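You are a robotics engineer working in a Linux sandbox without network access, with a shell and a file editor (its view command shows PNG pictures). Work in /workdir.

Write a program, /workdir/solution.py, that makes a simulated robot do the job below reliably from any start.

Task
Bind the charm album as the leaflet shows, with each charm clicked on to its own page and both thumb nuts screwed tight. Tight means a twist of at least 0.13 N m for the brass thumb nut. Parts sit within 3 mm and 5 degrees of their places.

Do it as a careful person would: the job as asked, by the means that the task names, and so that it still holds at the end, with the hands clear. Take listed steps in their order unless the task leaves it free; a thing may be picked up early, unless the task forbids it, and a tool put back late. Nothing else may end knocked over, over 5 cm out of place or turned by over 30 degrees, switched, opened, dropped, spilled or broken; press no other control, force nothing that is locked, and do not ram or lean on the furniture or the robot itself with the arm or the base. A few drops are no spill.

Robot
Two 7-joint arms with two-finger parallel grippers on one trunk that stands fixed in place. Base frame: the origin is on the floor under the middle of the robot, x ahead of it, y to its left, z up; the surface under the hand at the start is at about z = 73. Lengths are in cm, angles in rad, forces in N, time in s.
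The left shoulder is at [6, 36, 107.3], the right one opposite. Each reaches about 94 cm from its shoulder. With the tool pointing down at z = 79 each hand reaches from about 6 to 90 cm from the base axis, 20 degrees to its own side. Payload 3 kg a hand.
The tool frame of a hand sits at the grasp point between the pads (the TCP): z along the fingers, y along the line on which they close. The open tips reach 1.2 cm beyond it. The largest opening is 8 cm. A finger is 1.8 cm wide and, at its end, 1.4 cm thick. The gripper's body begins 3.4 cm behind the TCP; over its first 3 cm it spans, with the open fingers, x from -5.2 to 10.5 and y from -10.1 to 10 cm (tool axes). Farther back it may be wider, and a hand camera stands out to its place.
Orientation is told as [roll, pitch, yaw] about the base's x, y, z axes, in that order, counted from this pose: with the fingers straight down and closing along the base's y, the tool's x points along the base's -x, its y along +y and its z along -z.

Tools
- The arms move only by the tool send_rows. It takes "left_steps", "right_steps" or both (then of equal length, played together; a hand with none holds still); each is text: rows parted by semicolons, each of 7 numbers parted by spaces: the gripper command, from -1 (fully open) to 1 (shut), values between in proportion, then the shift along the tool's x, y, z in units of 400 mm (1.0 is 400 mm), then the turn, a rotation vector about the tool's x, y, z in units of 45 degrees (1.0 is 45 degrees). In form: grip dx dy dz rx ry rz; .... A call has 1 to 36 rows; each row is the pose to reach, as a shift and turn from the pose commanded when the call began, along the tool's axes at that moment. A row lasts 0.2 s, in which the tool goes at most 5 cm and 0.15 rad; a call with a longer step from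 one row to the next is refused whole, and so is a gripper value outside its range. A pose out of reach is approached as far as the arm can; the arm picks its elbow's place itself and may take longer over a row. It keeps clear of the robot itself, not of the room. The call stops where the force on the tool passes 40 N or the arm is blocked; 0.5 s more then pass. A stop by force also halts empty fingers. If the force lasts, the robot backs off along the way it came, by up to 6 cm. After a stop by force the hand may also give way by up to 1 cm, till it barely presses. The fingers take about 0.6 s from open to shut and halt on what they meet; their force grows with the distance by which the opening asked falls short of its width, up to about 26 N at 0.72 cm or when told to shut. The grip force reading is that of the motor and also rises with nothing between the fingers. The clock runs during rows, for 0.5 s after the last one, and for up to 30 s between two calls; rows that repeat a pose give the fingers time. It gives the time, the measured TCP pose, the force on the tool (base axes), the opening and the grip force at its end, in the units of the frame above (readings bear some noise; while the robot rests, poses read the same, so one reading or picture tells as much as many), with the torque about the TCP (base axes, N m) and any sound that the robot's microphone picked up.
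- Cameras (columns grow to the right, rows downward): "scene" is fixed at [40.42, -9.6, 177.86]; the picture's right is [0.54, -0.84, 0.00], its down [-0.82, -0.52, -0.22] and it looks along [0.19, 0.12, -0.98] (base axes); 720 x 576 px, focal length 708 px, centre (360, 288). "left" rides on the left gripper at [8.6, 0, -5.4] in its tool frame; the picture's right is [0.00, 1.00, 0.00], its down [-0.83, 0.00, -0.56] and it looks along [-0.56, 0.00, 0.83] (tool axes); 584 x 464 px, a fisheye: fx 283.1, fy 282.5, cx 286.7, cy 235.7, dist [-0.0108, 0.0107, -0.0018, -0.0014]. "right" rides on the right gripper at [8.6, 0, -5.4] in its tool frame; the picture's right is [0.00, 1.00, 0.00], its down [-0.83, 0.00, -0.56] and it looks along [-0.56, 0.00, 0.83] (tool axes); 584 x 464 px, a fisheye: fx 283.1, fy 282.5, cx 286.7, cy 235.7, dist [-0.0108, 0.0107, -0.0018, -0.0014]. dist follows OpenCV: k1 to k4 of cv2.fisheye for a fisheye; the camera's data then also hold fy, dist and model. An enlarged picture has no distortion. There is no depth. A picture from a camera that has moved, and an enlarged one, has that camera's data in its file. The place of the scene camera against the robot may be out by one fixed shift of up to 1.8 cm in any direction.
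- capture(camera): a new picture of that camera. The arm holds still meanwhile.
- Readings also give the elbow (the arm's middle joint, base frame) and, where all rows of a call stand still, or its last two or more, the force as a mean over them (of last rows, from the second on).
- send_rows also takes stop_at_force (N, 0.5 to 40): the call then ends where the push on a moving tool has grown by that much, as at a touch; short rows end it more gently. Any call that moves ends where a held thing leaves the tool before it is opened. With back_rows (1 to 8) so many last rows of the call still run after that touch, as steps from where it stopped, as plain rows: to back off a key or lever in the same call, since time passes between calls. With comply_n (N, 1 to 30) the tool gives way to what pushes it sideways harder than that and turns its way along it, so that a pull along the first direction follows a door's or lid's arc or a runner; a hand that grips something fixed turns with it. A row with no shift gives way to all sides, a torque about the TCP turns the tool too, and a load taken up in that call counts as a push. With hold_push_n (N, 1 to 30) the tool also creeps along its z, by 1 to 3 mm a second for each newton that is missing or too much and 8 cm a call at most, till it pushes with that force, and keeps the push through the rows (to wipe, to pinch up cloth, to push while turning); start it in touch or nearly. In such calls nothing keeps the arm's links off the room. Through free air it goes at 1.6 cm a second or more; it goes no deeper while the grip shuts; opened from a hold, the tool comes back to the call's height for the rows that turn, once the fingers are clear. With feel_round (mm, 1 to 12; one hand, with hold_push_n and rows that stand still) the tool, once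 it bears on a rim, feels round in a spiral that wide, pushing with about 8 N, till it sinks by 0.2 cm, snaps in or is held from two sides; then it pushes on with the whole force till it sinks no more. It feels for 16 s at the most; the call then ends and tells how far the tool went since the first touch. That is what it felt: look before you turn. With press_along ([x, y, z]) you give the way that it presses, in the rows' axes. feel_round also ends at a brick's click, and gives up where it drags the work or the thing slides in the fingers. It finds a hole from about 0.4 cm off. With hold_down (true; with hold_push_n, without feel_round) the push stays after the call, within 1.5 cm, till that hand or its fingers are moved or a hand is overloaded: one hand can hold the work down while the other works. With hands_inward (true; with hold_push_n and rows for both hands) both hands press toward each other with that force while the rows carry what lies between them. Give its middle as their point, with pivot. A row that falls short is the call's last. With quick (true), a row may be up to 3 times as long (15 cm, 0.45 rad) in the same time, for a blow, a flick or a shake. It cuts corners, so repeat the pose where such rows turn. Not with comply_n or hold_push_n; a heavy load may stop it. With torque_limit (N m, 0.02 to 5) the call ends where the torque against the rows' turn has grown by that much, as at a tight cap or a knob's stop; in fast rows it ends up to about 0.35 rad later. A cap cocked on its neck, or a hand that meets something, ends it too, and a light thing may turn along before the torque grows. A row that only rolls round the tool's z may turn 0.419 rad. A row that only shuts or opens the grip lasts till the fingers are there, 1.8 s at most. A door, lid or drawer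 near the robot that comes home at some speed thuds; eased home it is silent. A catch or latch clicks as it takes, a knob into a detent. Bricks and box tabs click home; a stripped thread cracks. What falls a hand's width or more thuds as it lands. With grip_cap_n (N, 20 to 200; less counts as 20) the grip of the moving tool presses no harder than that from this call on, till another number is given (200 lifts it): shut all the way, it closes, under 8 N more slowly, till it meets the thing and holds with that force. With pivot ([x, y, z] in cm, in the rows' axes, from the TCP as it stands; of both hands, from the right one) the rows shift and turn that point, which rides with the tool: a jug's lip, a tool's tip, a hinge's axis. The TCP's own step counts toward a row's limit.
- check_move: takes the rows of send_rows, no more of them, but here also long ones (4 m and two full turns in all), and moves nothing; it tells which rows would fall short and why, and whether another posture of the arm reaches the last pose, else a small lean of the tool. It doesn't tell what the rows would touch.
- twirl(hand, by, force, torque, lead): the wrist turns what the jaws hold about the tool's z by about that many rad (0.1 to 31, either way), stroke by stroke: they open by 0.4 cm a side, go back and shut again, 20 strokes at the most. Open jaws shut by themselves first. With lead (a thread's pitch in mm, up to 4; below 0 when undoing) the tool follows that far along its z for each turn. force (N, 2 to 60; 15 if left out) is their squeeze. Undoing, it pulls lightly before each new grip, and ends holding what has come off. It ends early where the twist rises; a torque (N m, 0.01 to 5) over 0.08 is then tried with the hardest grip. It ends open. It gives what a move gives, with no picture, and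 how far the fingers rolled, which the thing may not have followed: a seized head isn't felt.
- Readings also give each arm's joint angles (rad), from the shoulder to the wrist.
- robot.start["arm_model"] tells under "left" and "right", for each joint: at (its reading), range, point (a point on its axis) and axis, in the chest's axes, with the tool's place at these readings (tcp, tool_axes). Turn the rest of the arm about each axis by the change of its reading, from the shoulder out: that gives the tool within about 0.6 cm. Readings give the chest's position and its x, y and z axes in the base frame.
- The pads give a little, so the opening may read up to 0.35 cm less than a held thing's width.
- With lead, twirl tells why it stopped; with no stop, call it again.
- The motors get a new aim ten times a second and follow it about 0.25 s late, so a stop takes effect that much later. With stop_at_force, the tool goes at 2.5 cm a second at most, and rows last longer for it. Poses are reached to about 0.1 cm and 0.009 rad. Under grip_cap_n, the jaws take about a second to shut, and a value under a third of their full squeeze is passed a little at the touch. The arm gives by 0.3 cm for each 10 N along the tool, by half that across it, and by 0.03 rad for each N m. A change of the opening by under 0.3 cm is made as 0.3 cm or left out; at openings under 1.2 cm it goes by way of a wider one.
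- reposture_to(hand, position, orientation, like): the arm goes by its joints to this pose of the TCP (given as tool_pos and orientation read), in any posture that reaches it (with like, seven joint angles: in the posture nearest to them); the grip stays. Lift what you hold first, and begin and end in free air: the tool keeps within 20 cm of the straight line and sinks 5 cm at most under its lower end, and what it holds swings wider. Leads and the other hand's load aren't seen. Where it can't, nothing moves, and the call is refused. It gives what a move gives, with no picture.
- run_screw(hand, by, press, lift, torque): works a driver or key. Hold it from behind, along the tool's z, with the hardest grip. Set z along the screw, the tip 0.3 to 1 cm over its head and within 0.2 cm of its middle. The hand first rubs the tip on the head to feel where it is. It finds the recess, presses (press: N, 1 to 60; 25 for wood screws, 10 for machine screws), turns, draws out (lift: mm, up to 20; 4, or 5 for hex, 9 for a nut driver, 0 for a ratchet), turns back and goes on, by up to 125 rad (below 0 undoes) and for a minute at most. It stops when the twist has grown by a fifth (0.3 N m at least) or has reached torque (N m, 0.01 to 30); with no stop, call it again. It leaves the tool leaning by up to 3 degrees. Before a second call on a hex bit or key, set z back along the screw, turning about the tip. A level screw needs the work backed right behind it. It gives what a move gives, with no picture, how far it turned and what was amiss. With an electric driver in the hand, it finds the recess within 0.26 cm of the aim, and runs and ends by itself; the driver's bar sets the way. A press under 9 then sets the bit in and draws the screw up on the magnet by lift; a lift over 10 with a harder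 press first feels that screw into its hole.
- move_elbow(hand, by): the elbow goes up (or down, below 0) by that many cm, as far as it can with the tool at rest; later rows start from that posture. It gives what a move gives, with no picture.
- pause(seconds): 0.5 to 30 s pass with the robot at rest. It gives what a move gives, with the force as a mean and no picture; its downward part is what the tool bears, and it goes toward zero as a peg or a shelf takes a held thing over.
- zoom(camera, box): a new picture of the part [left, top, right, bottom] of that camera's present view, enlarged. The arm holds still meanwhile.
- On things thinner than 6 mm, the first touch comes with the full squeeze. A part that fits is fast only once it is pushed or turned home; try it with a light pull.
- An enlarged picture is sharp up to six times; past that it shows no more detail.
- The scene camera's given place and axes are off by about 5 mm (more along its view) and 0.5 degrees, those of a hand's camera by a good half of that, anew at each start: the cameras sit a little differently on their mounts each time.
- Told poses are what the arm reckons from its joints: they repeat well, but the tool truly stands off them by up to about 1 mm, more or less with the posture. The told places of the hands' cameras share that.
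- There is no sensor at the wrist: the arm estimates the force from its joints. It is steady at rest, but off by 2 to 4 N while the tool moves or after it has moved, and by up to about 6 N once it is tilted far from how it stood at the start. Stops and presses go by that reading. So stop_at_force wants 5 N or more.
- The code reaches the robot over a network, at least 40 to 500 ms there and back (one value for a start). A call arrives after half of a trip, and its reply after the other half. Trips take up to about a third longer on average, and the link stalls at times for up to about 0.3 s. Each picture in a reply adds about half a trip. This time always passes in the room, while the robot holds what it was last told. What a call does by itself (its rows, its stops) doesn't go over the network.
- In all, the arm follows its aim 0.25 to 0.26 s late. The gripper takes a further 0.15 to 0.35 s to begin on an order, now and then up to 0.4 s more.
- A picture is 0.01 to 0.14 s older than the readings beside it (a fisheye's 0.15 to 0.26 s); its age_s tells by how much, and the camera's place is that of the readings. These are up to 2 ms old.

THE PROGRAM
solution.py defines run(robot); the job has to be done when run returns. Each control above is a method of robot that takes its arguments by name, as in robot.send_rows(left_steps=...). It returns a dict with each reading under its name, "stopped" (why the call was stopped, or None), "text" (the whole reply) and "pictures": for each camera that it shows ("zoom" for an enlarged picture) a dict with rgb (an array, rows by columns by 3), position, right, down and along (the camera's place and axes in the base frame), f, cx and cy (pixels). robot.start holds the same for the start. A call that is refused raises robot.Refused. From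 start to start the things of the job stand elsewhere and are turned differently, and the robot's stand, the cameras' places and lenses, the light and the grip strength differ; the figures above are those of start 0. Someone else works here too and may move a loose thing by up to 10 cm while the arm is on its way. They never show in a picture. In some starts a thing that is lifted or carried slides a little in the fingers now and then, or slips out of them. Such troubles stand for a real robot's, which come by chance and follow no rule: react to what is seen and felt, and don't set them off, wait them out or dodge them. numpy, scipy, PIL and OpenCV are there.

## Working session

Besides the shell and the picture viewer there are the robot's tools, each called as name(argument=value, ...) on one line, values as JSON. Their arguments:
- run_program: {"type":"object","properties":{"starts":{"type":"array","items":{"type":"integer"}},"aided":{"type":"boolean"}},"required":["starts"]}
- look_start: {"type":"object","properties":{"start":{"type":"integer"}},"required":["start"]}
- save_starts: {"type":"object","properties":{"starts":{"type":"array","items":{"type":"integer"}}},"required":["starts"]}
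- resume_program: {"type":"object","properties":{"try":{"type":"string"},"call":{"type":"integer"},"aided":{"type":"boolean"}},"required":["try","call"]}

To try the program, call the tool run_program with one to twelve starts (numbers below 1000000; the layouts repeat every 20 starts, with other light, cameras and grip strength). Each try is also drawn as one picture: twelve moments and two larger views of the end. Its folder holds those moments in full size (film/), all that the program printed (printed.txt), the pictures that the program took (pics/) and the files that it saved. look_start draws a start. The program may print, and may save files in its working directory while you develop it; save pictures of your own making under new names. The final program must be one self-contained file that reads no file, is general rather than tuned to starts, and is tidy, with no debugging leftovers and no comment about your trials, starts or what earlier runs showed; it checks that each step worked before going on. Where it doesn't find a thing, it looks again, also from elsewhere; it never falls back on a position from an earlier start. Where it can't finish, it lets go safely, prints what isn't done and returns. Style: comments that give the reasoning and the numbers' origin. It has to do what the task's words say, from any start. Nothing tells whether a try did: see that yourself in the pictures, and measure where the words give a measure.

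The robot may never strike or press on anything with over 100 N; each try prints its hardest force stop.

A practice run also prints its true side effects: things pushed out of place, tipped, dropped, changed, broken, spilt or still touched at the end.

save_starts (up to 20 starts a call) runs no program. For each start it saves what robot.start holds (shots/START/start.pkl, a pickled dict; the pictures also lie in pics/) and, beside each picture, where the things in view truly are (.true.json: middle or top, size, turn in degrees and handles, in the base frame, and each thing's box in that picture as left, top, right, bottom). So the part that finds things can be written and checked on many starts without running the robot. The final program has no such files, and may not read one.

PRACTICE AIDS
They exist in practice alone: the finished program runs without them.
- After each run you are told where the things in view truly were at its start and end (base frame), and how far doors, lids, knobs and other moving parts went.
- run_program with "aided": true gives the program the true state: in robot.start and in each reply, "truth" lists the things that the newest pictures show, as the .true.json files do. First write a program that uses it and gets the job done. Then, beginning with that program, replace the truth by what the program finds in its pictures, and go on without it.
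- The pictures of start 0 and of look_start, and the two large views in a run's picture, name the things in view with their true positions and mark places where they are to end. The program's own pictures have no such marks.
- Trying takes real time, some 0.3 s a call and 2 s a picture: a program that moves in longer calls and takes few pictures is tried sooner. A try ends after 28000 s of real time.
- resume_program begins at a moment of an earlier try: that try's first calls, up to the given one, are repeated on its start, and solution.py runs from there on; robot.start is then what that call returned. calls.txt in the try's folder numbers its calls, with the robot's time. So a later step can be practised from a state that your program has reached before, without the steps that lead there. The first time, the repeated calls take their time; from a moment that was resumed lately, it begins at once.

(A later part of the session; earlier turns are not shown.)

```bash
cd /workdir && cat src/s5_*.py src/s6_*.py
```

```text
# --------------------------------------------------------------------------- choosing grasps

# tool: the pose at which the jaws shut; width: the part between them; spare: the room on each side before;
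# load: the part's pose in the tool's frame once the jaws have squared it up.
Grasp = namedtuple("Grasp", "cost hand tool width spare load")
LEANS = (0, 10, -10, 20, -20, 30, -30, 40, -40)
# Places (x, z) on the pad at which the middle of a part's wall may lie. The pad spans 1.8 by 1.7 cm.
BITES = grid(span(0.6, 0.2), [0], np.arange(0.35, 1.11, 0.05))
# Opening of each jaw on letting go.
RELEASE = 0.3


def is_flat(frame):
    return tilt(frame) < 4


def upright(frame):
    return frame if frame[2, 2] >= 0 else frame @ turn("x", 180)


def leant(yaw, lean, roll=0):
    """The tool turned by yaw, its closing line sloped by roll, and leant about that line."""
    return turn("z", yaw) @ DOWN @ turn("x", roll) @ turn("y", lean)


def strain(hand, tool):
    """The cost of a pose near the end of the arm's reach or the wrist's range, where it is least exact."""
    return max(0.0, hand.stretch(tool) - 66) / 2 + (hand.wrist(tool)[1] / 130) ** 4


def best_bite(part, terrain, turned, pinch):
    """Sets the turned tool on a pinch (a frame whose x runs through both walls) as deep as there is room."""
    shape, rotation, middle = part.shape, turned[:3, :3], pinch[:3, 3]
    half = (apply(inv(pinch), part.solid())[:, 0]).max()
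    width = 2 * np.abs((part.solid() - middle) @ rotation[:, 1]).max()
    walls = BITES + np.array([[1], [-1]])[:, None] * (half * pinch[:3, 0] @ rotation) * (1, 0, 1)
    fits = ((np.abs(walls[..., 0]) < 0.65) & (np.abs(walls[..., 2] - 0.35) < 0.76)).all(0)
    costs = 4 * norm(walls - (0, 0, 0.35), axis=2).max(0) + 2 * np.abs(BITES[:, 0])
    places = middle - BITES @ rotation.T
    usual = middle - 0.8 * rotation[:, 2]
    fits &= places[:, 2] > usual[2] + terrain.body_lift(pose(usual, rotation))
    if is_flat(part.frame):
        # On the album the tips have to stay over what the part is put on; beside a page there is room.
        lowest = places[:, 2] + (finger_skin(width) @ rotation[2]).min()
        under = {PAGE: -0.55 - 3 * abs(rotation[2, 1]), STRIP: 0.08, NUT: 0.24}.get(shape, 0.14)
        fits &= lowest > middle[2] - shape.thick / 2 + under
    options = []
    for spare, price in ((0.7, 0.0), (0.4, 1.0), (0.2, 3.0)):
        sunk = terrain.sunk(places[fits][:, None] + finger_skin(width, spare) @ rotation.T, terrain.tight)
        options += [(cost + price, place, spare) for cost, place, depth in zip(costs[fits], places[fits], sunk)
                    if depth < (-0.03 if shape is PAGE else -0.08)]
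        if options:
            break
    if not options:
        return None
    cost, place, spare = min(options, key=lambda option: option[0])
    tool = pose(place, rotation)
    held = inv(tool) @ pinch
    # The jaws square a part up unless it lies so askew that they meet it beyond its diagonal.
    askew = np.cross(held[:3, 0], (0, np.sign(held[1, 0]), 0))
    if norm(askew) < shape.thick / (2 * half):
        held = twist(np.r_[held[:3, 3], askew]) @ pose(rotation=held[:3, :3])
    return Grasp(cost, None, tool, width, spare, held @ inv(pinch) @ part.frame)


def grasps(part, hands, terrain):
    """The ways to take a part that touch nothing else, cheapest first."""
    found = []
    for angle, offset, firm in part.shape.pinches:
        pinch = part.frame @ turn("z", angle) @ pose((0, offset, 0))
        slope = np.degrees(np.arcsin(pinch[2, 0]))
        # The hand is 20 cm wide and stands 4.6 cm over its tips, so it can follow a slope up to 18 degrees.
        follow = np.clip(slope, -18, 18)
        if abs(slope - follow) > 18 * (part.shape is STRIP and not firm):
            continue
        price = abs(slope) / 5 + (0 if firm else 3 + abs(offset) / 2)
        # Rolled a little, a hand that takes a page gains room from the leaflet.
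        rolls = (0, 5, -5) if part.shape is PAGE and firm else [0]
        for side, lean, roll in grid((1, -1), LEANS[:-2] if part.shape is PAGE else LEANS, rolls):
            turned = leant(heading(pinch) + 90 * side, lean, follow * side + roll)
            near = pose(pinch[:3, 3]) @ turned @ pose((0, 0, -0.8))
            able = [hand for hand in hands if hand.reaches(near)]
            grasp = able and terrain.body_lift(near) < 0.6 and best_bite(part, terrain, turned, pinch)
            # A page that rises toward the hand's camera would blind it.
            blind = grasp and grasp.load[0, 3] > 2 and grasp.load[2, 3] < -0.5
            if grasp and not blind and terrain.lift(grasp.tool, grasp.width, grasp.spare) < 0:
                again = sum(np.less(apart(grasp.tool, tool), (1.5, 25)).all() for tool in part.failed)
                cost = grasp.cost + price + (lean / 20) ** 2 + abs(roll) + 4 * again
                found += [grasp._replace(cost=cost + strain(hand, grasp.tool), hand=hand) for hand in able]
    return sorted(found, key=lambda grasp: grasp.cost)


def entry(part):
    """How high over its seat a part is when it first meets the posts or the pin."""
    return PIN_HEIGHT if part.page else POST_HEIGHT - part.seat[2, 3] + part.shape.thick / 2


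def placing(part, hand, load, width, seat, terrain):
    """The best way to bring a held part to its seat, or None.

    Gives the cost, the tool's pose with the part on the seat, and how far over that the hand has to let
    go because its body would meet the posts. Once past their ledge, a strip or a page slides down by
    itself; a charm or a nut has to be brought all the way.
    """
    shape = part.shape
    most = np.clip(entry(part) - LEDGE - 0.4, 0.65, 2.2) if len(shape.holes) > 1 else 0.0
    if shape is NUT and (tilt(load) > 3 or norm(load[:2, 3]) > 0.2):
        return None
    if shape is PAGE and abs(apply(inv(load), (0, 0, 0.4))[0] - SPINE_X) > 1.2:
        return None
    # Seen edge on by the hand's camera, under 14 degrees at its 10 cm, a part can't be measured.
    if abs((inv(load) @ hand.mount)[2, 3]) < 2.5:
        return None
    options = []
    for spin in np.arange(0, 360, shape.period or 15):
        tool = seat @ turn("z", spin) @ inv(load if load[2, 2] < 0 or shape.sided else load @ turn("x", 180))
        if tool[2, 2] > -0.7 or abs(tool[2, 1]) > 0.15 or not hand.reaches(tool):
            continue
        short = max(0.0, terrain.lift(tool, width, RELEASE))
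        if short <= most:
            turning = apart(hand.tool, tool)[1] / 60 if hand.part else 0.0
            options.append((strain(hand, tool) + short + terrain.crowding(tool) + turning, tool, short))
    return min(options, key=lambda option: option[0], default=None)


def levelling(load):
    """The best lean at which to let a held part go over the board, and its tilt then.

    Beyond 24 degrees one way the hand's camera would meet the board, beyond 40 the other way its back.
    """
    options = [(lean, tilt(leant(0, lean) @ load)) for lean in range(-24, 41, 2)]
    return min(options, key=lambda option: option[1] + option[0] ** 2 / 200)


def direct_plans(part, seat, terrain, options):
    """Those of the grasps from which the part can go straight to its seat, with the cost of that added."""
    best = np.inf
    for grasp in options:
        if grasp.cost > best:
            break
        way = placing(part, grasp.hand, grasp.load, grasp.width, seat, terrain)
        if way:
            best = min(best, grasp.cost + way[0])
            yield grasp._replace(cost=grasp.cost + way[0])


def plans(part, hands, seat, terrain):
    """Grasps for a part, best first.

    One after which it has to be laid down and taken anew costs 8 more, and 12 on top if it then shows its back.
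    """
    options = grasps(part, hands, terrain)
    found = list(direct_plans(part, seat, terrain, options[:60]))
    for grasp in options[:40]:
        if found and grasp.cost + 8 > min(other.cost for other in found):
            break
        # From 35 degrees even a nut, the tallest part, still falls on to its face.
        left = levelling(grasp.load)[1]
        if left < 35:
            more = 20 * (part.shape is PAGE) + 12 * (part.shape.sided and grasp.load[2, 2] > 0)
            found.append(grasp._replace(cost=grasp.cost + 8 + left / 10 + more))
    return sorted(found, key=lambda grasp: grasp.cost)


def way_out(part, grasp, bench):
    """The sideways shift that a part needs before it can rise, as when it lies under a page's corner."""
    terrain = bench.terrain(without=[part])
    roofs = Terrain(bench.board, [page.solid() for page in bench.loose() if page.shape is PAGE and page is not part])
    top = at_height(part.solid()[:, :2], part.solid()[:, 2].max())
    for shift in at_height(np.vstack([(0, 0)] + [polar(far, np.arange(0, 360, 30)) for far in (0.4, 0.8, 1.3, 2)])):
        if roofs.sunk(top + shift, roofs.tight) < 0 and terrain.lift(pose(shift) @ grasp.tool, grasp.width) < 0:
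            return shift
    return np.zeros(3)


def resting_places(part, hand, bench):
    """Where the hand can lay its part on the board with room for the fingers all round, nearest first.

    Each is the tool's pose on letting go, and the part's pose once it has fallen flat.
    """
    terrain, shape = bench.terrain(), part.shape
    places = apply(bench.board, grid(span(36, 2), np.arange(-14, 8, 1.5), [BOARD_Z]))
    room = grid(*[np.linspace(-half, half, int(4 * half)) for half in shape.box()[:2] + 2.2], [0.1 - shape.thick / 2])
    lean = levelling(hand.load)[0]
    options = []
    for yaw in range(0, 360, 30):
        held = leant(yaw, lean) @ hand.load
        fallen = turn("z", heading(held)) @ turn("x", 180 * (held[2, 2] < 0))
        # The part's lowest corner comes to 0.1 cm over the board.
        height = 0.1 - (shape.solid @ held[2, :3]).min()
        around = places[:, None] + UP * shape.thick / 2 + apply(upright(fallen), room)
        for place in places[terrain.sunk(around, terrain.tight) < 0]:
            tool = pose(place + UP * height - held[:3, 3]) @ leant(yaw, lean)
            cost = norm(place - hand.tool[:3, 3]) / 20 + norm(place - bench.board[:3, 3]) / 10 + strain(hand, tool)
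            options.append((cost + apart(tool, hand.tool)[1] / 90, tool, pose(place + UP * shape.thick / 2) @ fallen))
    for _, tool, frame in sorted(options, key=lambda option: option[0]):
        lift = terrain.lift(tool, hand.width, RELEASE) + 0.1
        if lift < 0.9 and hand.reaches(tool) and bench.bears(shape, frame):
            yield raised(tool, max(0.0, lift)), frame


def shoves(part, hands, bench):
    """Ways to push a part with the shut fingertips till it lies flat and free, best first.

    Each is the hand, the tool's poses at the start and the end, and the place that the part is pushed to.
    """
    terrain, solid, middle = bench.terrain(without=[part]), part.solid(), part.frame[:3, 3]
    low = max(solid[:, 2].min(), bench.board[2, 3] + TABLE_Z)
    # It can slide over what it rests on now, as the board's edge, and down from there; never up.
    outline = at_height(solid[:, :2], max(low, *map(bench.floor, solid)) + 0.2)
    ring = at_height(polar(part.shape.radius + 2, np.arange(0, 360, 15)))

    def barred(points):
        cells = terrain.cells(points)
        return np.mean(terrain.heights[cells[:, 0], cells[:, 1]] > points[:, 2])

    options = []
    for angle, far in grid(np.arange(0, 360, 22.5), (2, 3.5, 5.5)):
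        way = at_height(polar(1, [angle]))[0]
        end = np.r_[(middle + far * way)[:2], bench.floor(middle + far * way) + 0.2]
        # The table may end 6 cm from the board.
        inside = apply(inv(bench.board), end)[:2]
        if (end[2] > low + 0.6 or (inside < BOARD_LOW - 3.5).any() or (inside > BOARD_HIGH + 3.5).any()
                or barred(at_height(solid[:, :2] + far * way[:2], end[2]))
                or any(barred(outline + gone * way) > barred(outline) for gone in np.arange(0.5, far, 0.5))):
            continue
        along, aside = (solid - middle) @ way, np.abs((solid - middle) @ np.cross(UP, way))
        # The shut fingers' end measures 1.8 by 2.8 cm; it pushes best with its wide side.
        for yaw, front, half in ((0, 0.9, 1.4), (180, 0.9, 1.4), (90, 1.4, 0.9), (270, 1.4, 0.9)):
            start = tool_pose(np.r_[(middle + (along.min() - front - 0.4) * way)[:2], low + TIP], angle + yaw)
            lane = along[aside < half].min() - along.min() + 0.4 + far
            lift = max(terrain.lift(pose(gone * way) @ start, SHUT) for gone in np.linspace(0, lane, 6))
            start = raised(start, max(lift + 0.15, np.ptp(solid[:, 2]) - 0.7))
            stop = pose(lane * way) @ start
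            bite = solid[(aside < half) & (along < 0.3), 2].max() - (start[2, 3] - TIP)
            # Pushed squarely on a wall a part goes straight; one that stands falls, where across it would roll.
            askew = along[aside < half].min() - along.min() + abs(np.cross(way, part.frame[:3, 2])[2])
            # A charm that stands should fall on its back.
            onto_face = part.shape.sided * max(0.0, way @ part.frame[:3, 2])
            cost = far / 4 + 8 * barred(end + ring) + 3 * askew + 8 * onto_face + front - 2 * bite
            options += [(cost + strain(hand, start), hand, start, stop, end) for hand in hands
                        if bite > 0.25 and hand.reaches(start) and hand.reaches(stop)]
    return [option[1:] for option in sorted(options, key=lambda option: option[0])]


# --------------------------------------------------------------------------- finding things

def outline(corners, frame):
    ends = apply(frame, at_height(corners))
    return list(zip(ends, np.roll(ends, -1, 0)))


# The board's rim with the back cover and the pages on their rails; a page that is gone does little harm.
BOARD_EDGES = Lines(outline(block(BOARD_LOW, BOARD_HIGH)[[0, 1, 3, 2]], pose(UP * BOARD_Z))
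                    + outline(PAGE.corners, np.eye(4))
                    + [edge for rails in RAILS.values() for edge in outline(PAGE.corners, raised(rails, 0.15))], 1.0)
# The leaflet's foot and sides, and the printed lines between its panels.
LEAFLET_EDGES = Lines(apply(turn("x", LEAFLET_SLOPE), np.array(
    [((-21.2, y, 0), (21.2, y, 0)) for y in (0, 0.7, 9.4)]
    + [((x, 0, 0), (x, 18, 0)) for x in (-21.2, -20.2, -12.1, -4.0, 8.1, 20.3, 21.2)])), 0.6)


def coloured(view, colour, greys):
    """A mask of the picture's places that have that colour."""
    tones = view.tones(greys)
    mask = np.zeros(tones[0].shape, bool)
    for ranges in COLOURS[colour]:
        mask |= np.all([(tone >= low) & (tone <= high)
                        for tone, low, high in zip(tones, ranges[::2], ranges[1::2])], 0)
    if colour == "white":
        # The table is nearly as light, so white has to stand out from any longer patch or band through it.
        size = int(5 * view.scale(greys.mean(0))) | 1
        ground = np.max([cv2.morphologyEx(tones[2], cv2.MORPH_OPEN, line.astype(np.uint8)) for line in
                         (np.ones((1, size)), np.ones((size, 1)), np.eye(size), np.eye(size)[::-1])], 0)
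        mask &= tones[2] - ground > 0.15
    return mask.astype(np.float32)


def colour_map(views, colour, places, greys, known=()):
    """Which of the places (rows x columns x 3) some view shows in that colour, apart from known solids."""
    result = np.zeros(places.shape[:2], np.float32)
    for view in views:
        mask = coloured(view, colour, greys)
        for solid in known:
            hull = cv2.convexHull(np.clip(view.project(solid), -3000, 3000).astype(np.int32))
            cv2.fillConvexPoly(mask, hull, 0)
            cv2.polylines(mask, [hull], True, 0, 1 + int(0.5 * view.scale(solid.mean(0))))
        spots = view.project(places)
        seen = cv2.remap(mask, spots.astype(np.float32), None, cv2.INTER_LINEAR, borderValue=0)
        result = np.maximum(result, seen)
    return result


def sheet(xs, ys, z):
    return grid(xs, ys, [z]).reshape(len(xs), len(ys), 3)


def find_board(views, table):
    """The board's pose to a centimetre or so, from the pattern of its four bright pages; or None."""
    cell = 0.5
    places = sheet(np.arange(15, 115, cell), np.arange(-75, 75, cell), table - TABLE_Z + RAILS_Z + PAGE.thick)
    greys = places[::8, ::8].reshape(-1, 3)
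    maps = {colour: cv2.blur(colour_map(views, colour, places, greys), (25, 12))
            for colour in ("blue", "yellow", "green", "pink")}
    best = (0.0, None)
    for yaw in span(30, 1) - 90:
        total = sum(np.roll(maps[colour], -np.rint(apply(turn("z", yaw), RAILS[colour][:3, 3])[:2] / cell).astype(int),
                            (0, 1)) for colour in maps)
        at = np.unravel_index(total.argmax(), total.shape)
        if total[at] > best[0]:
            best = total[at], pose((*(places[at][:2] - (cell / 2, 0)), table - TABLE_Z)) @ turn("z", yaw)
    # A whole page counts about 0.8, so this asks for more than two of them.
    return best[1] if best[0] > 1.8 else None


def fit_board(views, board):
    frames = [raised(board, z) @ turn("z", yaw) for z, yaw in grid(span(0.3, 0.3), span(2, 0.5))]
    frame, share = locate(BOARD_EDGES, views, frames, grid(span(1.6, 0.2), span(1.6, 0.2), [0]),
                          LEVEL * (1, 1, 5, 0.01, 0.01, 1), 0.2, 2)
    return frame if share > 0.5 else None


def align(view, board):
    """Shifts an overview's camera till the board is where it should be: from there, 0.3 degrees make 0.2 cm."""
    frame, share = refine(BOARD_EDGES, [view], board, np.array([0.3, 0.3, 1e-3, 1e-4, 1e-4, 0.005]), (0.4, 0.3) + REACHES)
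    if share > 0.4:
        view.camera = board @ inv(frame) @ view.camera


def fit_leaflet(views, board):
    frames = [board @ pose((x, y, LEAFLET_Z)) @ turn("z", yaw)
              for x, y, yaw in grid(span(12, 4), BOARD_HIGH[1] + np.array([2, 6]), span(10, 1))]
    frame, share = locate(LEAFLET_EDGES, views, frames, grid(span(2, 0.25), span(2, 0.25), [0]),
                          LEVEL * (1, 1, 0.1, 0.01, 0.01, 1), 0.25, 10)
    return frame if share > 0.45 else None


def facing(part, frame, views, greys):
    """A part's pose, but turned over if it is a charm and the views show that its z is on its back."""
    votes = 0.0
    for view in views if part.page else ():
        eye = apply(inv(frame), view.camera[:3, 3])
        spots = apply(frame, at_height(polar(0.7, np.arange(0, 360, 15)), np.sign(eye[2]) * part.shape.thick / 2))
        if abs(eye[2]) > 0.15 * norm(eye) and view.shows(spots).mean() > 0.4:
            hue, saturation, _ = (sample(tone, view.project(spots[view.shows(spots)])[None]) for tone in view.tones(greys))
            # In light or shade wood has hue 61 to 64 and saturation 0.5 to 0.7; gold, the nearest, 69 and 0.7 up.
            bare = np.mean((np.abs(hue - 62) < 5.5) & (np.abs(saturation - 0.58) < 0.2)) > 0.4
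            votes += eye[2] / norm(eye) * (-1 if bare else 1)
    return frame if votes >= 0 else frame @ turn("x", 180)


def fit_loose(bench, part, views, place, reach, close=False):
    """Fits a part within reach (cm) of a place: lying flat on the board or the table, or else any way up.

    Gives its pose, the share of its edge that fits, the share of its face that has its colour, and
    whether it is the flat fit.
    """
    shape = part.shape
    around = place + shape.radius * np.vstack([np.eye(3), -np.eye(3)])
    views = sorted((view for view in views if view.shows(around).mean() > 0.6),
                   key=lambda view: norm(view.camera[:2, 3] - place[:2]))[:2]
    if not views:
        return None, 0.0, 0.0, False
    masks = [[coloured(view, colour, bench.greys()) for colour in part.colours] for view in views]

    def fill(frame, colours=None):
        face = apply(frame, shape.solid * (0.75, 0.75, 0.5))
        return np.mean([np.max([sample(mask, view.project(face)[None]) for mask in some[:colours]], 0)
                        for some, view in zip(masks, views)])

    frames = spins(shape, pose((*place[:2], bench.floor(place) + shape.thick / 2)))
    flat, flat_share = locate(shape, views, frames, grid(span(reach, 0.12), span(reach, 0.12), [0]), LEVEL, 0.12)
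    borne = bench.bears(shape, flat)
    flat = levelled(flat, bench.floor(flat[:3, 3]) + shape.thick / 2)
    if not borne or flat_share < (0.8 if close else 0.7):
        step = 0.15 if close and shape is not PAGE else 0.2
        shifts = grid(span(reach, step), span(reach, step), span(1.0, 1.5 * step))
        # Seen edge on, a rim is easily taken for the board's edge, so the colour has a say too.
        frame, share = locate(shape, views, any_way_up(shape, place, 2.5 * step), shifts, LOOSE, step, 8,
                              bonus=lambda frame: 0.6 * fill(frame))
        for _ in range(2 * close):
            frame, share = max((frame, share), refine(shape, views, frame, LOOSE, (0.3, 0.25) + REACHES),
                               key=lambda fit: fit[1])
        # A charm on edge also fits a strip's end, so what shows of it as bare wood counts against it.
        share -= 0.3 * (fill(frame) - fill(frame, 1))
        if not borne or share > flat_share + 0.05:
            return facing(part, upright(frame), views, bench.greys()), share, fill(frame), False
    return facing(part, flat, views, bench.greys()), flat_share, fill(flat), True


def fit_seated(part, seat, views):
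    """Fits a part on or over its seat. Gives its pose and the share of its edge that fits.

    A strip or a page may hang on the posts, a page then with its far end down.
    """
    shape = part.shape
    frames = [seat @ turn("z", yaw) for yaw in (span(2, 1) if shape is PAGE else [0])]
    if len(shape.holes) > 1:
        holes = pose((shape.holes[0, 0], 0, 0))
        frames += [raised(seat, height) @ holes @ turn("y", droop) @ inv(holes)
                   for height in np.arange(0.2, entry(part) + 0.3, 0.2)
                   for droop in (np.arange(0, min(7 * height, 20) + 1, 1.5) if shape is PAGE else [0])]
    return locate(shape, views, frames, grid(span(0.3, 0.1), span(0.3, 0.1), [0]),
                  np.array([0.15, 0.15, 0.15, 0.03, 0.03, 0.2]), guess=seat)


def sightings(bench, views, lost, colour, height):
    """Fits of the lost parts to the patches of one colour: (score, name, pose, whether flat) each.

    Pages and the album, whose print has the parts' colours, are left out, unless a height (in the
    board's frame) is given at which to look on top of things.
    """
    cell = 0.2
    xs = np.arange(BOARD_LOW[0] - 8, BOARD_HIGH[0] + 12, cell)
    ys = np.arange(BOARD_LOW[1] - 6, BOARD_HIGH[1] + 10, cell)
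    places = apply(bench.board, sheet(xs, ys, BOARD_Z + 0.4 if height is None else height))
    known = [part.solid() for part in bench.parts if part.frame is not None
             and (height is None or colour in part.colours and not part.bound)]
    known += [np.vstack(bench.leaflet_solids()[::20])] + (bench.fixtures() if height is None else [])
    seen = colour_map(views, colour, places, bench.greys(), known)
    kinds = {part.name: part for part in lost}.values()
    radius = max(part.shape.radius for part in kinds)
    fits = []
    for _ in range(len(lost) + 3):
        cover = cv2.blur(seen, (25, 25) if radius == PAGE.radius else (7, 7))
        at = np.unravel_index(cover.argmax(), cover.shape)
        if cover[at] < 0.25 or sum(fit[0] > 1.1 for fit in fits) >= len(lost):
            break
        # The middle of the patch round that peak is the first guess of the part's middle.
        away = norm(places - places[at], axis=2)
        place = np.average(places.reshape(-1, 3), 0, (seen * (away < 1.3 * radius)).ravel())
        frame, share, fill, flat, part = max(((*fit_loose(bench, part, views, place, 0.8 + radius / 4), part)
                                              for part in kinds), key=lambda fit: fit[1] + 0.1 * fit[3])
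        if share > 0.5 and fill > 0.3 and bench.admits(part.shape, frame):
            doubted = any(norm(frame[:3, 3] - place) < 2 for place in bench.doubted)
            fits.append((share + 0.1 * flat + 0.2 * fill - 0.4 * doubted, part.name, frame, flat))
            seen[(np.abs(apply(inv(frame), places)) < part.shape.box() + (0.8, 0.8, 2.0)).all(2)] = 0
        seen[away < 1.2] = 0
    return fits


def find_parts(bench, views, height=None):
    """Looks for the lost parts, first by colour, then by shape. Poor fits wait till all colours are tried."""
    def lost():
        return sorted((part for part in bench.parts if part.frame is None and not part.held),
                      key=lambda part: part.last is None)

    def settle(least):
        for score, name, frame, flat in sorted(fits, key=lambda fit: -fit[0]):
            part = next((part for part in lost() if part.name == name), None)
            if part and score > least and all(apart(other.frame, frame)[0] > 1.4 for other in bench.loose()
                                              if (other.shape is PAGE) == (part.shape is PAGE)):
                part.frame, part.rough = frame, not flat
                debug("found", part.name, score, apply(inv(bench.board), frame[:3, 3]), tilt(frame), frame[2, 2], flat)

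    for view in views:
        align(view, bench.board)
    fits = []
    for colour in dict.fromkeys(part.colour for part in bench.parts):
        wanted = [part for part in lost() if colour in part.colours]
        if wanted:
            fits += sightings(bench, views, wanted, colour, height)
            settle(1.0)
    settle(0.0)
```

```bash
cd /workdir && cat src/s7_*.py
```

```text
# --------------------------------------------------------------------------- moving and looking

class Arms:
    """The two hands over the bench. One works at a time; the other waits at its own side."""

    def __init__(self, robot):
        self.hands = [Hand(robot, "left"), Hand(robot, "right")]
        self.bench = Bench()

    def nearest(self, tool):
        """The hand for that pose: the one at work while it reaches, else the nearer."""
        return min(self.hands, key=lambda hand: (not hand.reaches(tool), hand.stretch(tool) - 10 * hand.is_out()))

    def clearance(self, hand, tool, terrain):
        gaps = hand.gap, hand.gap if hand.part else hand.opening
        lift = terrain.lift(tool, min(gaps), abs(gaps[1] - gaps[0]) / 2)
        if hand.part:
            lift = max(lift, terrain.sunk(apply(tool @ hand.load, hand.part.shape.solid), terrain.wide))
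        return -lift

    def rise(self, hand, least=0.0, **options):
        """Goes straight up, by least cm or more, till the hand and its load are clear of everything."""
        height = max(least, 1.6 - self.clearance(hand, hand.tool, self.bench.terrain()))
        if height > 0 or options:
            hand.move(raised(hand.tool, height), step=1.5, **options)

    def travel(self, hand, goal):
        """Goes up, across and down, 1.5 cm over everything and no higher, so what slips out falls little."""
        for other in self.hands:
            # An arm whose first joint has swung past 1.7 of its 2.9 rad goes home too, to unwind there.
            due = abs(hand.joints[0]) > 1.7 if other is hand else other.is_out() and not other.part
            if due and goal is not hand.home:
                self.travel(other, other.home)
        # Once the arm has been stopped or has fallen short, it allows for something that isn't on the map.
        terrain, headroom = self.bench.terrain(), 4.0 if hand.beyond else 1.5
        stops = [hand.tool] + hand.way([goal], 3.5, 0.135)
        fine = [hand.tool] + hand.way(stops[1:], 0.9, 0.04)
        needs = np.array([tool[2, 3] + max(0.0, headroom - self.clearance(hand, tool, terrain)) for tool in fine])
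        reach = len(fine) // (len(stops) - 1) + 1
        for i, at in enumerate(np.linspace(0, len(fine) - 1, len(stops)).round().astype(int)):
            near = slice(max(0, at - reach), at + reach + 1)
            low = [need for need, tool in zip(needs[near], fine[near]) if need > tool[2, 3]]
            stops[i] = raised(stops[i], max(low + [stops[i][2, 3]]) - stops[i][2, 3])
        # The arm cuts corners, so it dwells at the top of a climb and of a descent.
        first = [stops[0]] * 2 if stops[0][2, 3] > hand.tool[2, 3] + 0.1 else []
        last = [stops[-1], goal] if stops[-1][2, 3] > goal[2, 3] + 0.1 else []
        # A picture is a quarter second old, so the arm also rests a little at its goal.
        stopped = hand.move(*first, *stops[1:], *last, goal, goal)
        if not stopped and np.greater(apart(hand.tool, goal), (0.4, 2)).any():
            debug("short", hand.side, change(goal, hand.tool), hand.joints, hand.stretch(goal), hand.wrist(goal))
            stopped = hand.move(goal, goal)
        if goal is hand.home and not stopped:
            hand.unwind()
        hand.check_grip()
        if stopped or np.greater(apart(hand.tool, goal), (0.7, 3)).any():
            hand.beyond.append(goal)
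            raise Trouble(f"the {hand.side} arm didn't get to its goal: {stopped or 'it fell short'}")

    def vantages(self, hand, points, stance):
        """Poses of the tool, turned as in stance, from which its camera sees the points; with their costs."""
        middle = (points.max(0) + points.min(0)) / 2
        for offset in grid(span(10, 2), span(10, 2), (11, 14, 18, 24)):
            tool = pose(middle + offset - stance[:3, :3] @ hand.mount[:3, 3], stance[:3, :3])
            camera = tool @ hand.mount
            if -offset @ camera[:3, 2] > 0.67 * norm(offset) and hand.reaches(tool):
                # Some 20 degrees off the vertical a picture shows heights and still pins the place well.
                slant = np.degrees(np.arctan2(norm(offset[:2]), offset[2]))
                aside = np.degrees(np.arccos(-offset @ camera[:3, 2] / norm(offset)))
                view = View(hand.lens, camera, self.bench.screens() + hand.screens(tool))
                hidden = 1 - view.shows(points, 20).mean()
                yield 20 * hidden + abs(slant - 20) / 10 + aside / 30 + offset[2] / 4, tool

    def look(self, hand, points, margin):
        view = hand.look(points, margin)
        view.screens += self.bench.screens()
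        return view

    def looks(self, hand, points, stance, count, margin=0.8, needed=True):
        """Pictures of the points from count places some way apart, the tool turned as in stance if it can be."""
        terrain = self.bench.terrain()
        views, used, options = [], [], []
        for yaw in (0, 90, -90, 180):
            options += self.vantages(hand, points, turn("z", yaw) @ stance)
            while len(views) < count:
                options.sort(key=lambda option: option[0] + norm((option[1] - hand.tool)[:3, 3]) / 20)
                tool = next((tool for cost, tool in options if (cost < 16 or yaw == 180)
                             and all(norm(((tool - other) @ hand.mount)[:2, 3]) > 5 for other in used)
                             and self.clearance(hand, tool, terrain) > 1.5), None)
                if tool is None:
                    break
                used.append(tool)
                self.travel(hand, tool)
                views.append(self.look(hand, points, margin))
            if views:
                break
        if needed and not views:
            raise Trouble(f"the {hand.side} hand finds no place to look from")
        return views

    def overview(self, x, y, hand=None):
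        """A picture some 40 cm square round that place on the board, from 38 cm up; with its hand and pose."""
        tool = tool_pose(apply(self.bench.board, (x, y - 4, 32.3)), heading(self.bench.board) + 90)
        hand = hand or self.nearest(tool)
        self.travel(hand, tool)
        # This part of the fisheye's picture lies between straight down and the fingers.
        return hand.picture([147, 0, 427, 280]), hand, hand.tool

    # ----- the first survey

    def calibrate(self, hand, page):
        """Finds the true place of a hand's camera, which is told only to about half a centimetre."""
        shots = []
        for offset in ((0, 0, 11), (-6, 5, 11), (-6, -5, 14)):
            self.travel(hand, tool_pose(page.frame[:3, 3] + offset))
            shots.append((hand.look(page.solid(), 1.8), hand.tool))
        pads = pad_edges(hand.gap)
        sides = [View(hand.look(apply(hand.tool, (0, side * 4.6, 0.2)), 2.0).picture, hand.mount) for side in (1, -1)]
        shift, share = locate(pads, sides, [pose(p) for p in grid(*[span(1.2, 0.4)] * 3)],
                              grid(*[span(0.25, 0.05)] * 3), np.array([1, 1, 1, 0.01, 0.01, 0.01]), 0.05, 4)
        mount = inv(shift) @ hand.mount
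        for view, tool in shots:
            view.camera = tool @ mount
        frames = [raised(page.frame, z) @ turn("z", yaw) for z, yaw in grid(span(0.8, 0.4), span(3, 1))]
        lying, _ = locate(PAGE, [view for view, _ in shots], frames, grid(span(1.8, 0.1), span(1.8, 0.1), [0]),
                          LEVEL * (1, 1, 5, 1, 1, 1))
        mount, lying, fit = fit_mount(mount, pads, [(view, np.eye(4)) for view in sides],
                                      levelled(lying, lying[2, 3]), shots)
        debug("calibrated", hand.side, share, fit, lying[:3, 3], untwist(inv(hand.mount) @ mount))
        if min(share, fit) < 0.7:
            return False
        hand.mount, page.frame = mount, lying
        return True

    def set_board(self, board):
        self.bench.board = self.bench.album = board
        for page in self.bench.pages:
            page.frame = board @ RAILS[page.colour]

    def spot_board(self):
        """Finds the board roughly in both fisheyes' whole pictures, taken from well over the leaflet's top."""
        for ahead in (54, 44, 64):
            for hand in self.hands:
                hand.move(tool_pose((ahead, 24 * hand.sign, TABLE_HEIGHT + 37)), step=3.5)
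            board = find_board([hand.picture() for hand in self.hands], TABLE_HEIGHT)
            if board is not None:
                return board
        raise Trouble("the board with the pages can't be found")

    def survey(self):
        """Calibrates both cameras, and finds the board, the leaflet and the loose parts."""
        bench = self.bench
        self.set_board(self.spot_board())
        shots, heights = [], []
        for hand in self.hands:
            shots += [self.overview(-x * hand.sign, -2, hand) for x in (11, 33)]
            # A black page's edges hardly show against their own shadow, so it is no good for this.
            near = sorted((page for page in bench.pages if page.colour != "black"),
                          key=lambda page: norm(page.frame[:3, 3] - hand.shoulder))[:2]
            page = next((page for page in near * 2 if self.calibrate(hand, page)), None)
            if page is None:
                raise Trouble(f"the {hand.side} camera can't be calibrated")
            heights.append(page.frame[2, 3] - RAILS[page.colour][2, 3])
        for view, hand, tool in shots:
            view.camera = tool @ hand.mount
        views = [view for view, _, _ in shots]
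        board = fit_board(views, levelled(bench.board, np.mean(heights)))
        if board is None:
            views += [self.overview(x, -6)[0] for x in (22, 0, -22)]
            board = fit_board(views, levelled(bench.board, np.mean(heights)))
        if board is None:
            raise Trouble("the board's edges can't be made out")
        self.set_board(levelled(board, np.mean(heights)))
        for view, hand, _ in shots[::2]:
            hand.cast = view.grey(bench.greys())
        bench.leaflet = fit_leaflet(views, bench.board)
        debug("board", bench.board[:3, 3], heading(bench.board), bench.leaflet is not None)
        find_parts(bench, views)
        if any(part.frame is None for part in bench.parts):
            find_parts(bench, [self.overview(x, 2)[0] for x in (38, 20, 0, -20, -38)])

    # ----- single parts

    def inspect(self, part):
        """Takes a close look at a part that may lie askew. Says whether it is there."""
        place, stance = part.frame[:3, 3], turn("z", heading(self.bench.board) + 90) @ DOWN
        hand = self.nearest(pose(place + 8 * UP) @ stance)
        views = self.looks(hand, part.solid(), stance, 2, margin=2.2, needed=False)
        frame, share, fill, _ = fit_loose(self.bench, part, views, place, 1.8, close=True)
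        debug("inspected", part.name, share, fill, tilt(frame) if share else 0, view=views, shape=part.shape, frame=frame)
        if share < 0.45 or share + fill / 2 < 0.72 or not self.bench.admits(part.shape, frame):
            self.bench.doubted.append(place)
            part.lose(place)
            return False
        part.frame, part.rough = frame, False
        return True

    def seek(self, part):
        """Looks for a lost part: round its last place, then all over; on the board, the pages and the album."""
        rounds = [[(x, y) for x in xs] for xs, y in (((-33, -11, 11, 33), -2), ((42, 22, 0, -22, -42), -7),
                                                     ((-27, -5, 5, 27), 3))]
        if part.last is not None:
            x, y, _ = apply(inv(self.bench.board), part.last)
            rounds.insert(0, [(x + aside, np.clip(y, -7, 3)) for aside in (-7, 7)])
        for places in rounds:
            views = [self.overview(*place)[0] for place in places]
            debug("seek", part.name, view=views)
            for height in (None, RAILS_Z + 0.7, self.bench.stack() + 0.6):
                find_parts(self.bench, views, height)
                if part.frame is not None and self.inspect(part):
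                    return
        raise Trouble(f"the {part.name} can't be found")

    def sight(self, hand, part):
        """Measures a part anew from where the hand is, as someone may have moved it. Says whether it could."""
        view, shape = self.look(hand, part.solid(), 1.2), part.shape
        frames = [part.frame @ turn("z", yaw) for yaw in span(4, 1 if shape is PAGE else 4)]
        doubt = LEVEL * (1, 1, 0.4, 1, 1, 1) if is_flat(part.frame) else np.repeat([0.15, 0.1], 3)
        frame, share = locate(shape, [view], frames, grid(span(0.6, 0.1), span(0.6, 0.1), [0]), doubt, guess=part.frame)
        debug("sight", part.name, share, (frame - part.frame)[:3, 3], view=view, shape=shape, frame=frame)
        seen = share > 0.6 and view.shows(part.solid()).mean() > 0.5
        if seen:
            part.frame = frame
        return seen

    def weigh_up(self, hand):
        """Measures how the held part sits between the pads, as it may have turned or slid there."""
        shape = hand.part.shape
        view = hand.look(apply(hand.tool @ hand.load, shape.solid), 1.0)
        view.screens.pop()
        load, share = held_fit(shape, view, hand.tool, hand.load)
        debug("held", hand.part.name, share, load[:3, 3], change(hand.load, load), hand.gap, tool=hand.tool, load=hand.load, view=view, shape=shape, frame=hand.tool @ load)
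        if share > 0.5:
            hand.load = inv(hand.tool) @ facing(hand.part, hand.tool @ load, [view], self.bench.greys())
        return share > 0.5

    def find_seat(self, hand, stance):
        """Measures what the held part goes on to: the back cover has play in its jig, and a page on the posts."""
        bench, page = self.bench, hand.part.page
        album = levelled(bench.album, bench.board[2, 3])
        if page:
            shape, expected, doubt = PAGE, levelled(page.frame, (album @ page.seat)[2, 3]), LEVEL * (1, 1, 1, 4, 4, 1)
            points = apply(expected, PAGE.solid[PAGE.solid[:, 0] > -2])
        else:
            feet = [foot for foot in PAGE.holes[:2]
                    if not any(nut.bound and np.allclose(nut.seat[:2, 3], foot) for nut in bench.nuts)]
            shape, expected = Posts(feet, bench.stack()), album
            doubt = LEVEL * (1, 1, 1, 1, 1, 1 if len(feet) > 1 else 0.01)
            heights = np.linspace(max(bench.stack(), 2.5), POST_HEIGHT, 5)
            points = apply(album, np.vstack([at_height(feet, height) for height in heights]))
        views = self.looks(hand, points, stance, 2)
        spine = pose((SPINE_X, 0, 0))
        frames = [expected @ spine @ turn("z", yaw) @ inv(spine) for yaw in span(3, 1.5)]
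        frame, share = locate(shape, views, frames, grid(span(0.5, 0.05), span(0.5, 0.05), span(0.15, 0.05)),
                              doubt, 0.05, guess=expected)
        debug("seat", share, change(expected @ spine, frame @ spine), view=views, shape=shape, frame=frame)
        if share < 0.45:
            raise Trouble(f"the place for the {hand.part.name} can't be made out")
        # Two views may disagree by a millimetre, which slanting ones turn into a wrong height and place.
        # So the fit is moved half way to where each view alone puts it at the known height.
        alone = [refine(shape, [view], frame, doubt * (1, 1, 0.02, 1, 1, 1), REACHES, expected) for view in views]
        frame = frame @ twist(np.mean([untwist(inv(frame) @ one) * (fits > 0.6) for one, fits in alone], 0) / 2)
        if page:
            page.frame = levelled(frame, (frame @ hand.part.seat)[2, 3] - hand.part.seat[2, 3])
        else:
            bench.album = frame
```

```bash
cd /workdir && sed -n 1,260p src/s8_*.py
```

```text
# --------------------------------------------------------------------------- the job

# Six ways round, each followed by its opposite, so that the loose back cover is not walked to one side.
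AROUND = at_height(polar(1, (0, 180, 60, 240, 120, 300)))
# The posts' pitch as measured, in cm.
PITCH = 0.075
# The nuts are turned with a third more than the 0.13 N m asked, about all that the pads can pass on,
# and count as tight when they then hold against a little more than that asked.
TWIST, PROOF = 0.175, 0.14
# Jaws 0.45 cm clear of a nut also clear the other post; a TCP 0.9 cm over its middle keeps the tips off the page.
NUT_OPENING, NUT_BITE = 2 * NUT.radius + 0.9, 0.9
TRIES = 12


class Job(Arms):
    """Takes the parts one by one and binds them."""

    upset = False

    # ----- taking and laying down

    def plan(self, part):
        return plans(part, self.hands, self.bench.seat(part), self.bench.terrain(without=[part]))

    def choose(self, parts):
        """Of parts that are alike: the one in hand or mislaid, else one that the album will wall in, or an easy one."""
        def cost(part):
            if part.held or part.last is not None and part.frame is None:
                return -100.0
            if part.frame is None:
                return 200.0
            ease = next((grasp.cost for grasp in self.plan(part)), 100.0)
            haste = 30 * (part.last is not None) + 15 * self.is_walled_in(part, len(LEAVES))
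            return ease + min(12.0, apart(part.frame, self.bench.album)[0]) - haste

        loose = [part for part in parts if not part.bound]
        return loose[0] if len(loose) == 1 else min(loose, key=cost)

    def approach(self, part):
        """Brings a hand over a part, checks that it lies as thought, and gives the grasp for it."""
        for _ in range(5):
            options = self.plan(part)
            if not options or len(part.failed) > 2:
                self.make_room(part)
                continue
            grasp, planned = options[0], part.frame
            grasp.hand.opening = min(OPEN, grasp.width + 2 * grasp.spare)
            self.travel(grasp.hand, raised(grasp.tool, 3.5))
            sighted = self.sight(grasp.hand, part)
            if not (sighted or self.inspect(part)):
                self.seek(part)
            part.frame = alike(part.shape, part.frame, planned)
            if np.less(apart(planned, part.frame), (0.4, 6)).all():
                grasp = grasp._replace(tool=part.frame @ inv(planned) @ grasp.tool)
                if not sighted:
                    self.travel(grasp.hand, raised(grasp.tool, 3.5))
                return grasp
        raise Trouble(f"the {part.name} can't be measured well enough")

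    def take(self, part):
        """Picks a part up, and gives the hand that holds it."""
        for hand in self.hands:
            if hand.part:
                self.lay_down(hand)
        if part.frame is None or part.rough and not self.inspect(part):
            self.seek(part)
        grasp = self.approach(part)
        hand, aside = grasp.hand, pose(way_out(part, grasp, self.bench))
        debug("grasp", part.name, hand.side, grasp.cost, grasp.width, grasp.spare, hand.wrist(grasp.tool), tilt(grasp.tool), grasp.load[:3, 3], aside[:3, 3])
        hand.move(raised(grasp.tool, 1.3), step=1.2)
        hand.touch(grasp.tool, step=0.45)
        if hand.tool[2, 3] > grasp.tool[2, 3] + 0.25:
            part.failed.append(grasp.tool)
            for other in self.bench.loose():
                other.rough |= norm((other.frame - part.frame)[:2, 3]) < other.shape.radius + part.shape.radius + 2
            raise Trouble(f"the fingers met something beside the {part.name}")
        hand.part, hand.load, hand.width = part, grasp.load, grasp.width
        part.frame, part.held, part.balked = None, True, 0
        hand.move(aside @ hand.tool, aside @ raised(hand.tool, 2.5), step=1.0, grip=SHUT)
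        if not hand.holds():
            part.failed.append(grasp.tool)
        hand.check_grip()
        self.weigh_up(hand)
        return hand

    def hand_with(self, part):
        return next((hand for hand in self.hands if hand.part is part), None) or self.take(part)

    def let_go(self, hand, frame):
        part, hand.part = hand.part, None
        part.frame, part.held = frame, False
        self.rise(hand, grip=min(OPEN, max(hand.width, hand.gap) + 2 * RELEASE))

    def lay_down(self, hand):
        """Lays the held part on a free spot of the board, if it can on one from which it goes straight on."""
        part, bench = hand.part, self.bench
        options = list(islice(resting_places(part, hand, bench), 0, 60, 5))
        if not options:
            raise Trouble(f"there is no room to lay the {part.name} down")
        now, later = bench.terrain(), bench.terrain(more=[bench.stack_solid(len(LEAVES))])

        def serves(option):
            lying = copy(part)
            lying.frame = option[1]
            return any(direct_plans(lying, bench.seat(part), now, grasps(lying, self.hands, later)[:30]))

        tool, frame = next(filter(serves, options), options[0])
        debug("lay down", part.name, apply(inv(bench.board), frame[:3, 3]), tilt(tool @ hand.load))
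        self.travel(hand, raised(tool, 1.5))
        hand.touch(tool, step=0.45)
        part.rough, part.last = not (is_flat(hand.tool @ hand.load) and hand.holds()), frame[:3, 3]
        self.let_go(hand, frame)

    def turn_over(self, giver):
        """Passes a part that is held the wrong way up to the other hand, face to face, and gives that hand."""
        part, board = giver.part, self.bench.board
        taker = next(hand for hand in self.hands if hand is not giver)
        # Both tools lie level, rolled by 45 degrees so that their jaws cross; each then needs 10 cm under it.
        lying = -45 * giver.sign, (-giver.sign * np.pi / 2, 0, 0)
        self.travel(giver, tool_pose((board[0, 3] - 10, 0, board[2, 3] + 14), *lying))
        self.weigh_up(giver)
        frame = giver.tool @ giver.load
        # A nut is narrower than a finger, so round it the two hands' tips can't pass each other.
        depth = max(1.0, 2 * TIP + 0.1 - giver.load[2, 3]) if part.shape is NUT else 1.0
        tool = tool_pose(frame[:3, 3] + depth * giver.tool[:3, 2], 45 * taker.sign, np.negative(lying[1]))
        width = 2 * np.abs(part.shape.solid @ frame[:3, :3].T @ tool[:3, 1]).max()
        taker.opening = width + 1.4
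        self.travel(taker, tool @ pose((0, 0, -6)))
        try:
            taker.move(tool @ pose((0, 0, -1.5)), step=1.5)
            taker.touch(tool)
            debug("meet", change(tool, taker.tool), width, view=taker.look(frame[:3, 3], 3.0), shape=part.shape, frame=frame)
            taker.move(taker.tool, grip=SHUT)
            taker.part, taker.load, taker.width = part, inv(taker.tool) @ frame, width
        finally:
            leaver = giver if taker.holds() else taker
            debug("met", taker.gap, taker.reply[taker.side + "_wrist_force"], taker.holds())
            leaver.part = None
            leaver.move(leaver.tool @ pose((0, 0, -8)), step=2.0, grip=width + 1.4)
        if leaver is taker:
            raise Trouble(f"the {taker.side} hand gets no hold of the {part.name}")
        self.weigh_up(taker)
        return taker

    def shove(self, part, hand, start, stop, end):
        """Pushes a part along with the shut fingertips, and finds it again."""
        debug("shove", part.name, hand.side, apply(inv(self.bench.board), [start[:3, 3], stop[:3, 3]]), hand.wrist(start))
        hand.opening = SHUT
        self.travel(hand, raised(start, 2.5))
        hand.touch(start, stop, step=0.45)
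        part.lose(end)
        self.rise(hand, 1.0)
        self.seek(part)

    def make_room(self, part):
        """For a part that no hand gets at: pushes it into the open, or moves the neighbour that bars the way."""
        bench = self.bench
        part.failed.clear()
        options = shoves(part, self.hands, bench)
        if options:
            # Each time another way is tried.
            part.shoved += 1
            return self.shove(part, *options[5 * (part.shoved - 1) % len(options)])
        others = sorted((other for other in bench.loose() if other is not part),
                        key=lambda other: (other.shape is PAGE, apart(other.frame, part.frame)[0]))
        for other in others:
            if (apart(other.frame, part.frame)[0] < 12 and self.plan(other)
                    and grasps(part, self.hands, bench.terrain(without=[part, other]))):
                return self.lay_down(self.take(other))
        # It may be no part at all but a piece of the leaflet, so the search starts afresh.
        bench.doubted.append(part.frame[:3, 3])
        part.lose(None)
        raise Trouble(f"no hand can get at the {part.name}")

    def is_walled_in(self, part, level):
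        """Whether no hand could get at a part, or at a nut upright, once the album has that many leaves."""
        if part.frame is None or apart(part.frame, self.bench.album)[0] > 16:
            return False
        terrain = self.bench.terrain([part] + self.bench.pages[:level], [self.bench.stack_solid(level)])
        return not any(part.shape is not NUT or is_flat(grasp.tool) for grasp in grasps(part, self.hands, terrain))

    def regain(self):
        """After a mishap: lifts the hands clear, and notes what has left the jaws or sits wrongly in them."""
        for hand in self.hands:
            place = hand.part and (hand.tool @ hand.load)[:3, 3]
            # The jaws are set first: left shut on a nut that is on its thread, they would lift the album.
            self.rise(hand, 2.0 if hand.reply["stopped"] else 0.0, grip=hand.opening)
            if hand.part and not hand.holds():
                hand.move(raised(hand.tool, 1.0))
                if hand.gap < 0.2:
                    hand.part.lose(place)
                    hand.part = None
                elif not hand.holds():
                    hand.width = hand.gap
                    self.lay_down(hand)

    def persist(self, step, *arguments, tries=None):
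        """Tries a step till it has worked, and gathers up after each mishap."""
        for hand in self.hands:
            hand.beyond.clear()
        for _ in range(tries or TRIES):
            try:
                if self.upset:
                    self.regain()
                    self.upset = False
                return step(*arguments)
            except Trouble as trouble:
                print(f"Trying again: {trouble}.")
                last, self.upset = trouble, True
        raise last

    # ----- putting parts on the album

    def way_in(self, hand):
        """The tool's pose with the held part on its seat, and how far over that it has to stop."""
        bench, part = self.bench, hand.part
        way = placing(part, hand, hand.load, hand.width, bench.seat(part), bench.terrain())
        if way is None or part.balked > 2:
            self.lay_down(hand)
            raise Trouble(f"the {part.name} has to be taken anew to go on the album")
        return way[1:]

    def peck(self, hand, tool, end, enough):
        """Lowers the held part to end cm over its seat; it counts as on once it is under enough.

        Where it lands on a tip, it lifts and tries round about, 0.15 cm aside, which is what the pointed
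        tips forgive. Where it catches on the ledge, it is rocked to and fro under a light push.
        """
        def height():
            hand.check_grip()
            return hand.tool[2, 3] - tool[2, 3]

        level = entry(hand.part)
        for aim in [tool] + [pose(0.15 * way) @ tool for way in AROUND]:
            above = raised(aim, level + 0.25)
            hand.touch(raised(hand.tool, max(0.0, level + 0.25 - height())), above, above, raised(aim, end))
            debug("peck", (aim - tool)[:2, 3], (hand.tool - aim)[:2, 3], height(), level, end, hand.reply[hand.side + "_wrist_force"])
            if height() < max(enough, level - 0.5):
                break
        # The arm gives 0.05 cm for each newton, so these depths push with 4 to 10 N.
        for sway, depth in ((0.2, 0.2), (0.3, 0.35), (0.3, 0.5)):
            if enough <= height() < level - 0.5:
                low = raised(aim, height() - depth)
                hand.move(low, *[pose(sway * way) @ low for way in AROUND], low, step=0.25, stop_at_force=25)
                debug("rock", sway, (hand.tool - low)[:3, 3], height(), hand.reply["stopped"] and hand.reply["stopped"][:20], hand.reply[hand.side + "_wrist_force"])
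                hand.touch(raised(aim, end))
                debug("rocked", height())
        if height() >= enough:
            raise Trouble(f"the {hand.part.name} doesn't go on")

    def set_on(self, hand):
        """Brings the held part down over its posts or its pin."""
        part = hand.part
        part.balked += 1
        self.find_seat(hand, self.way_in(hand)[0])
        self.travel(hand, raised(self.way_in(hand)[0], entry(part) + 1.0))
        self.weigh_up(hand)
        tool, short = self.way_in(hand)
```

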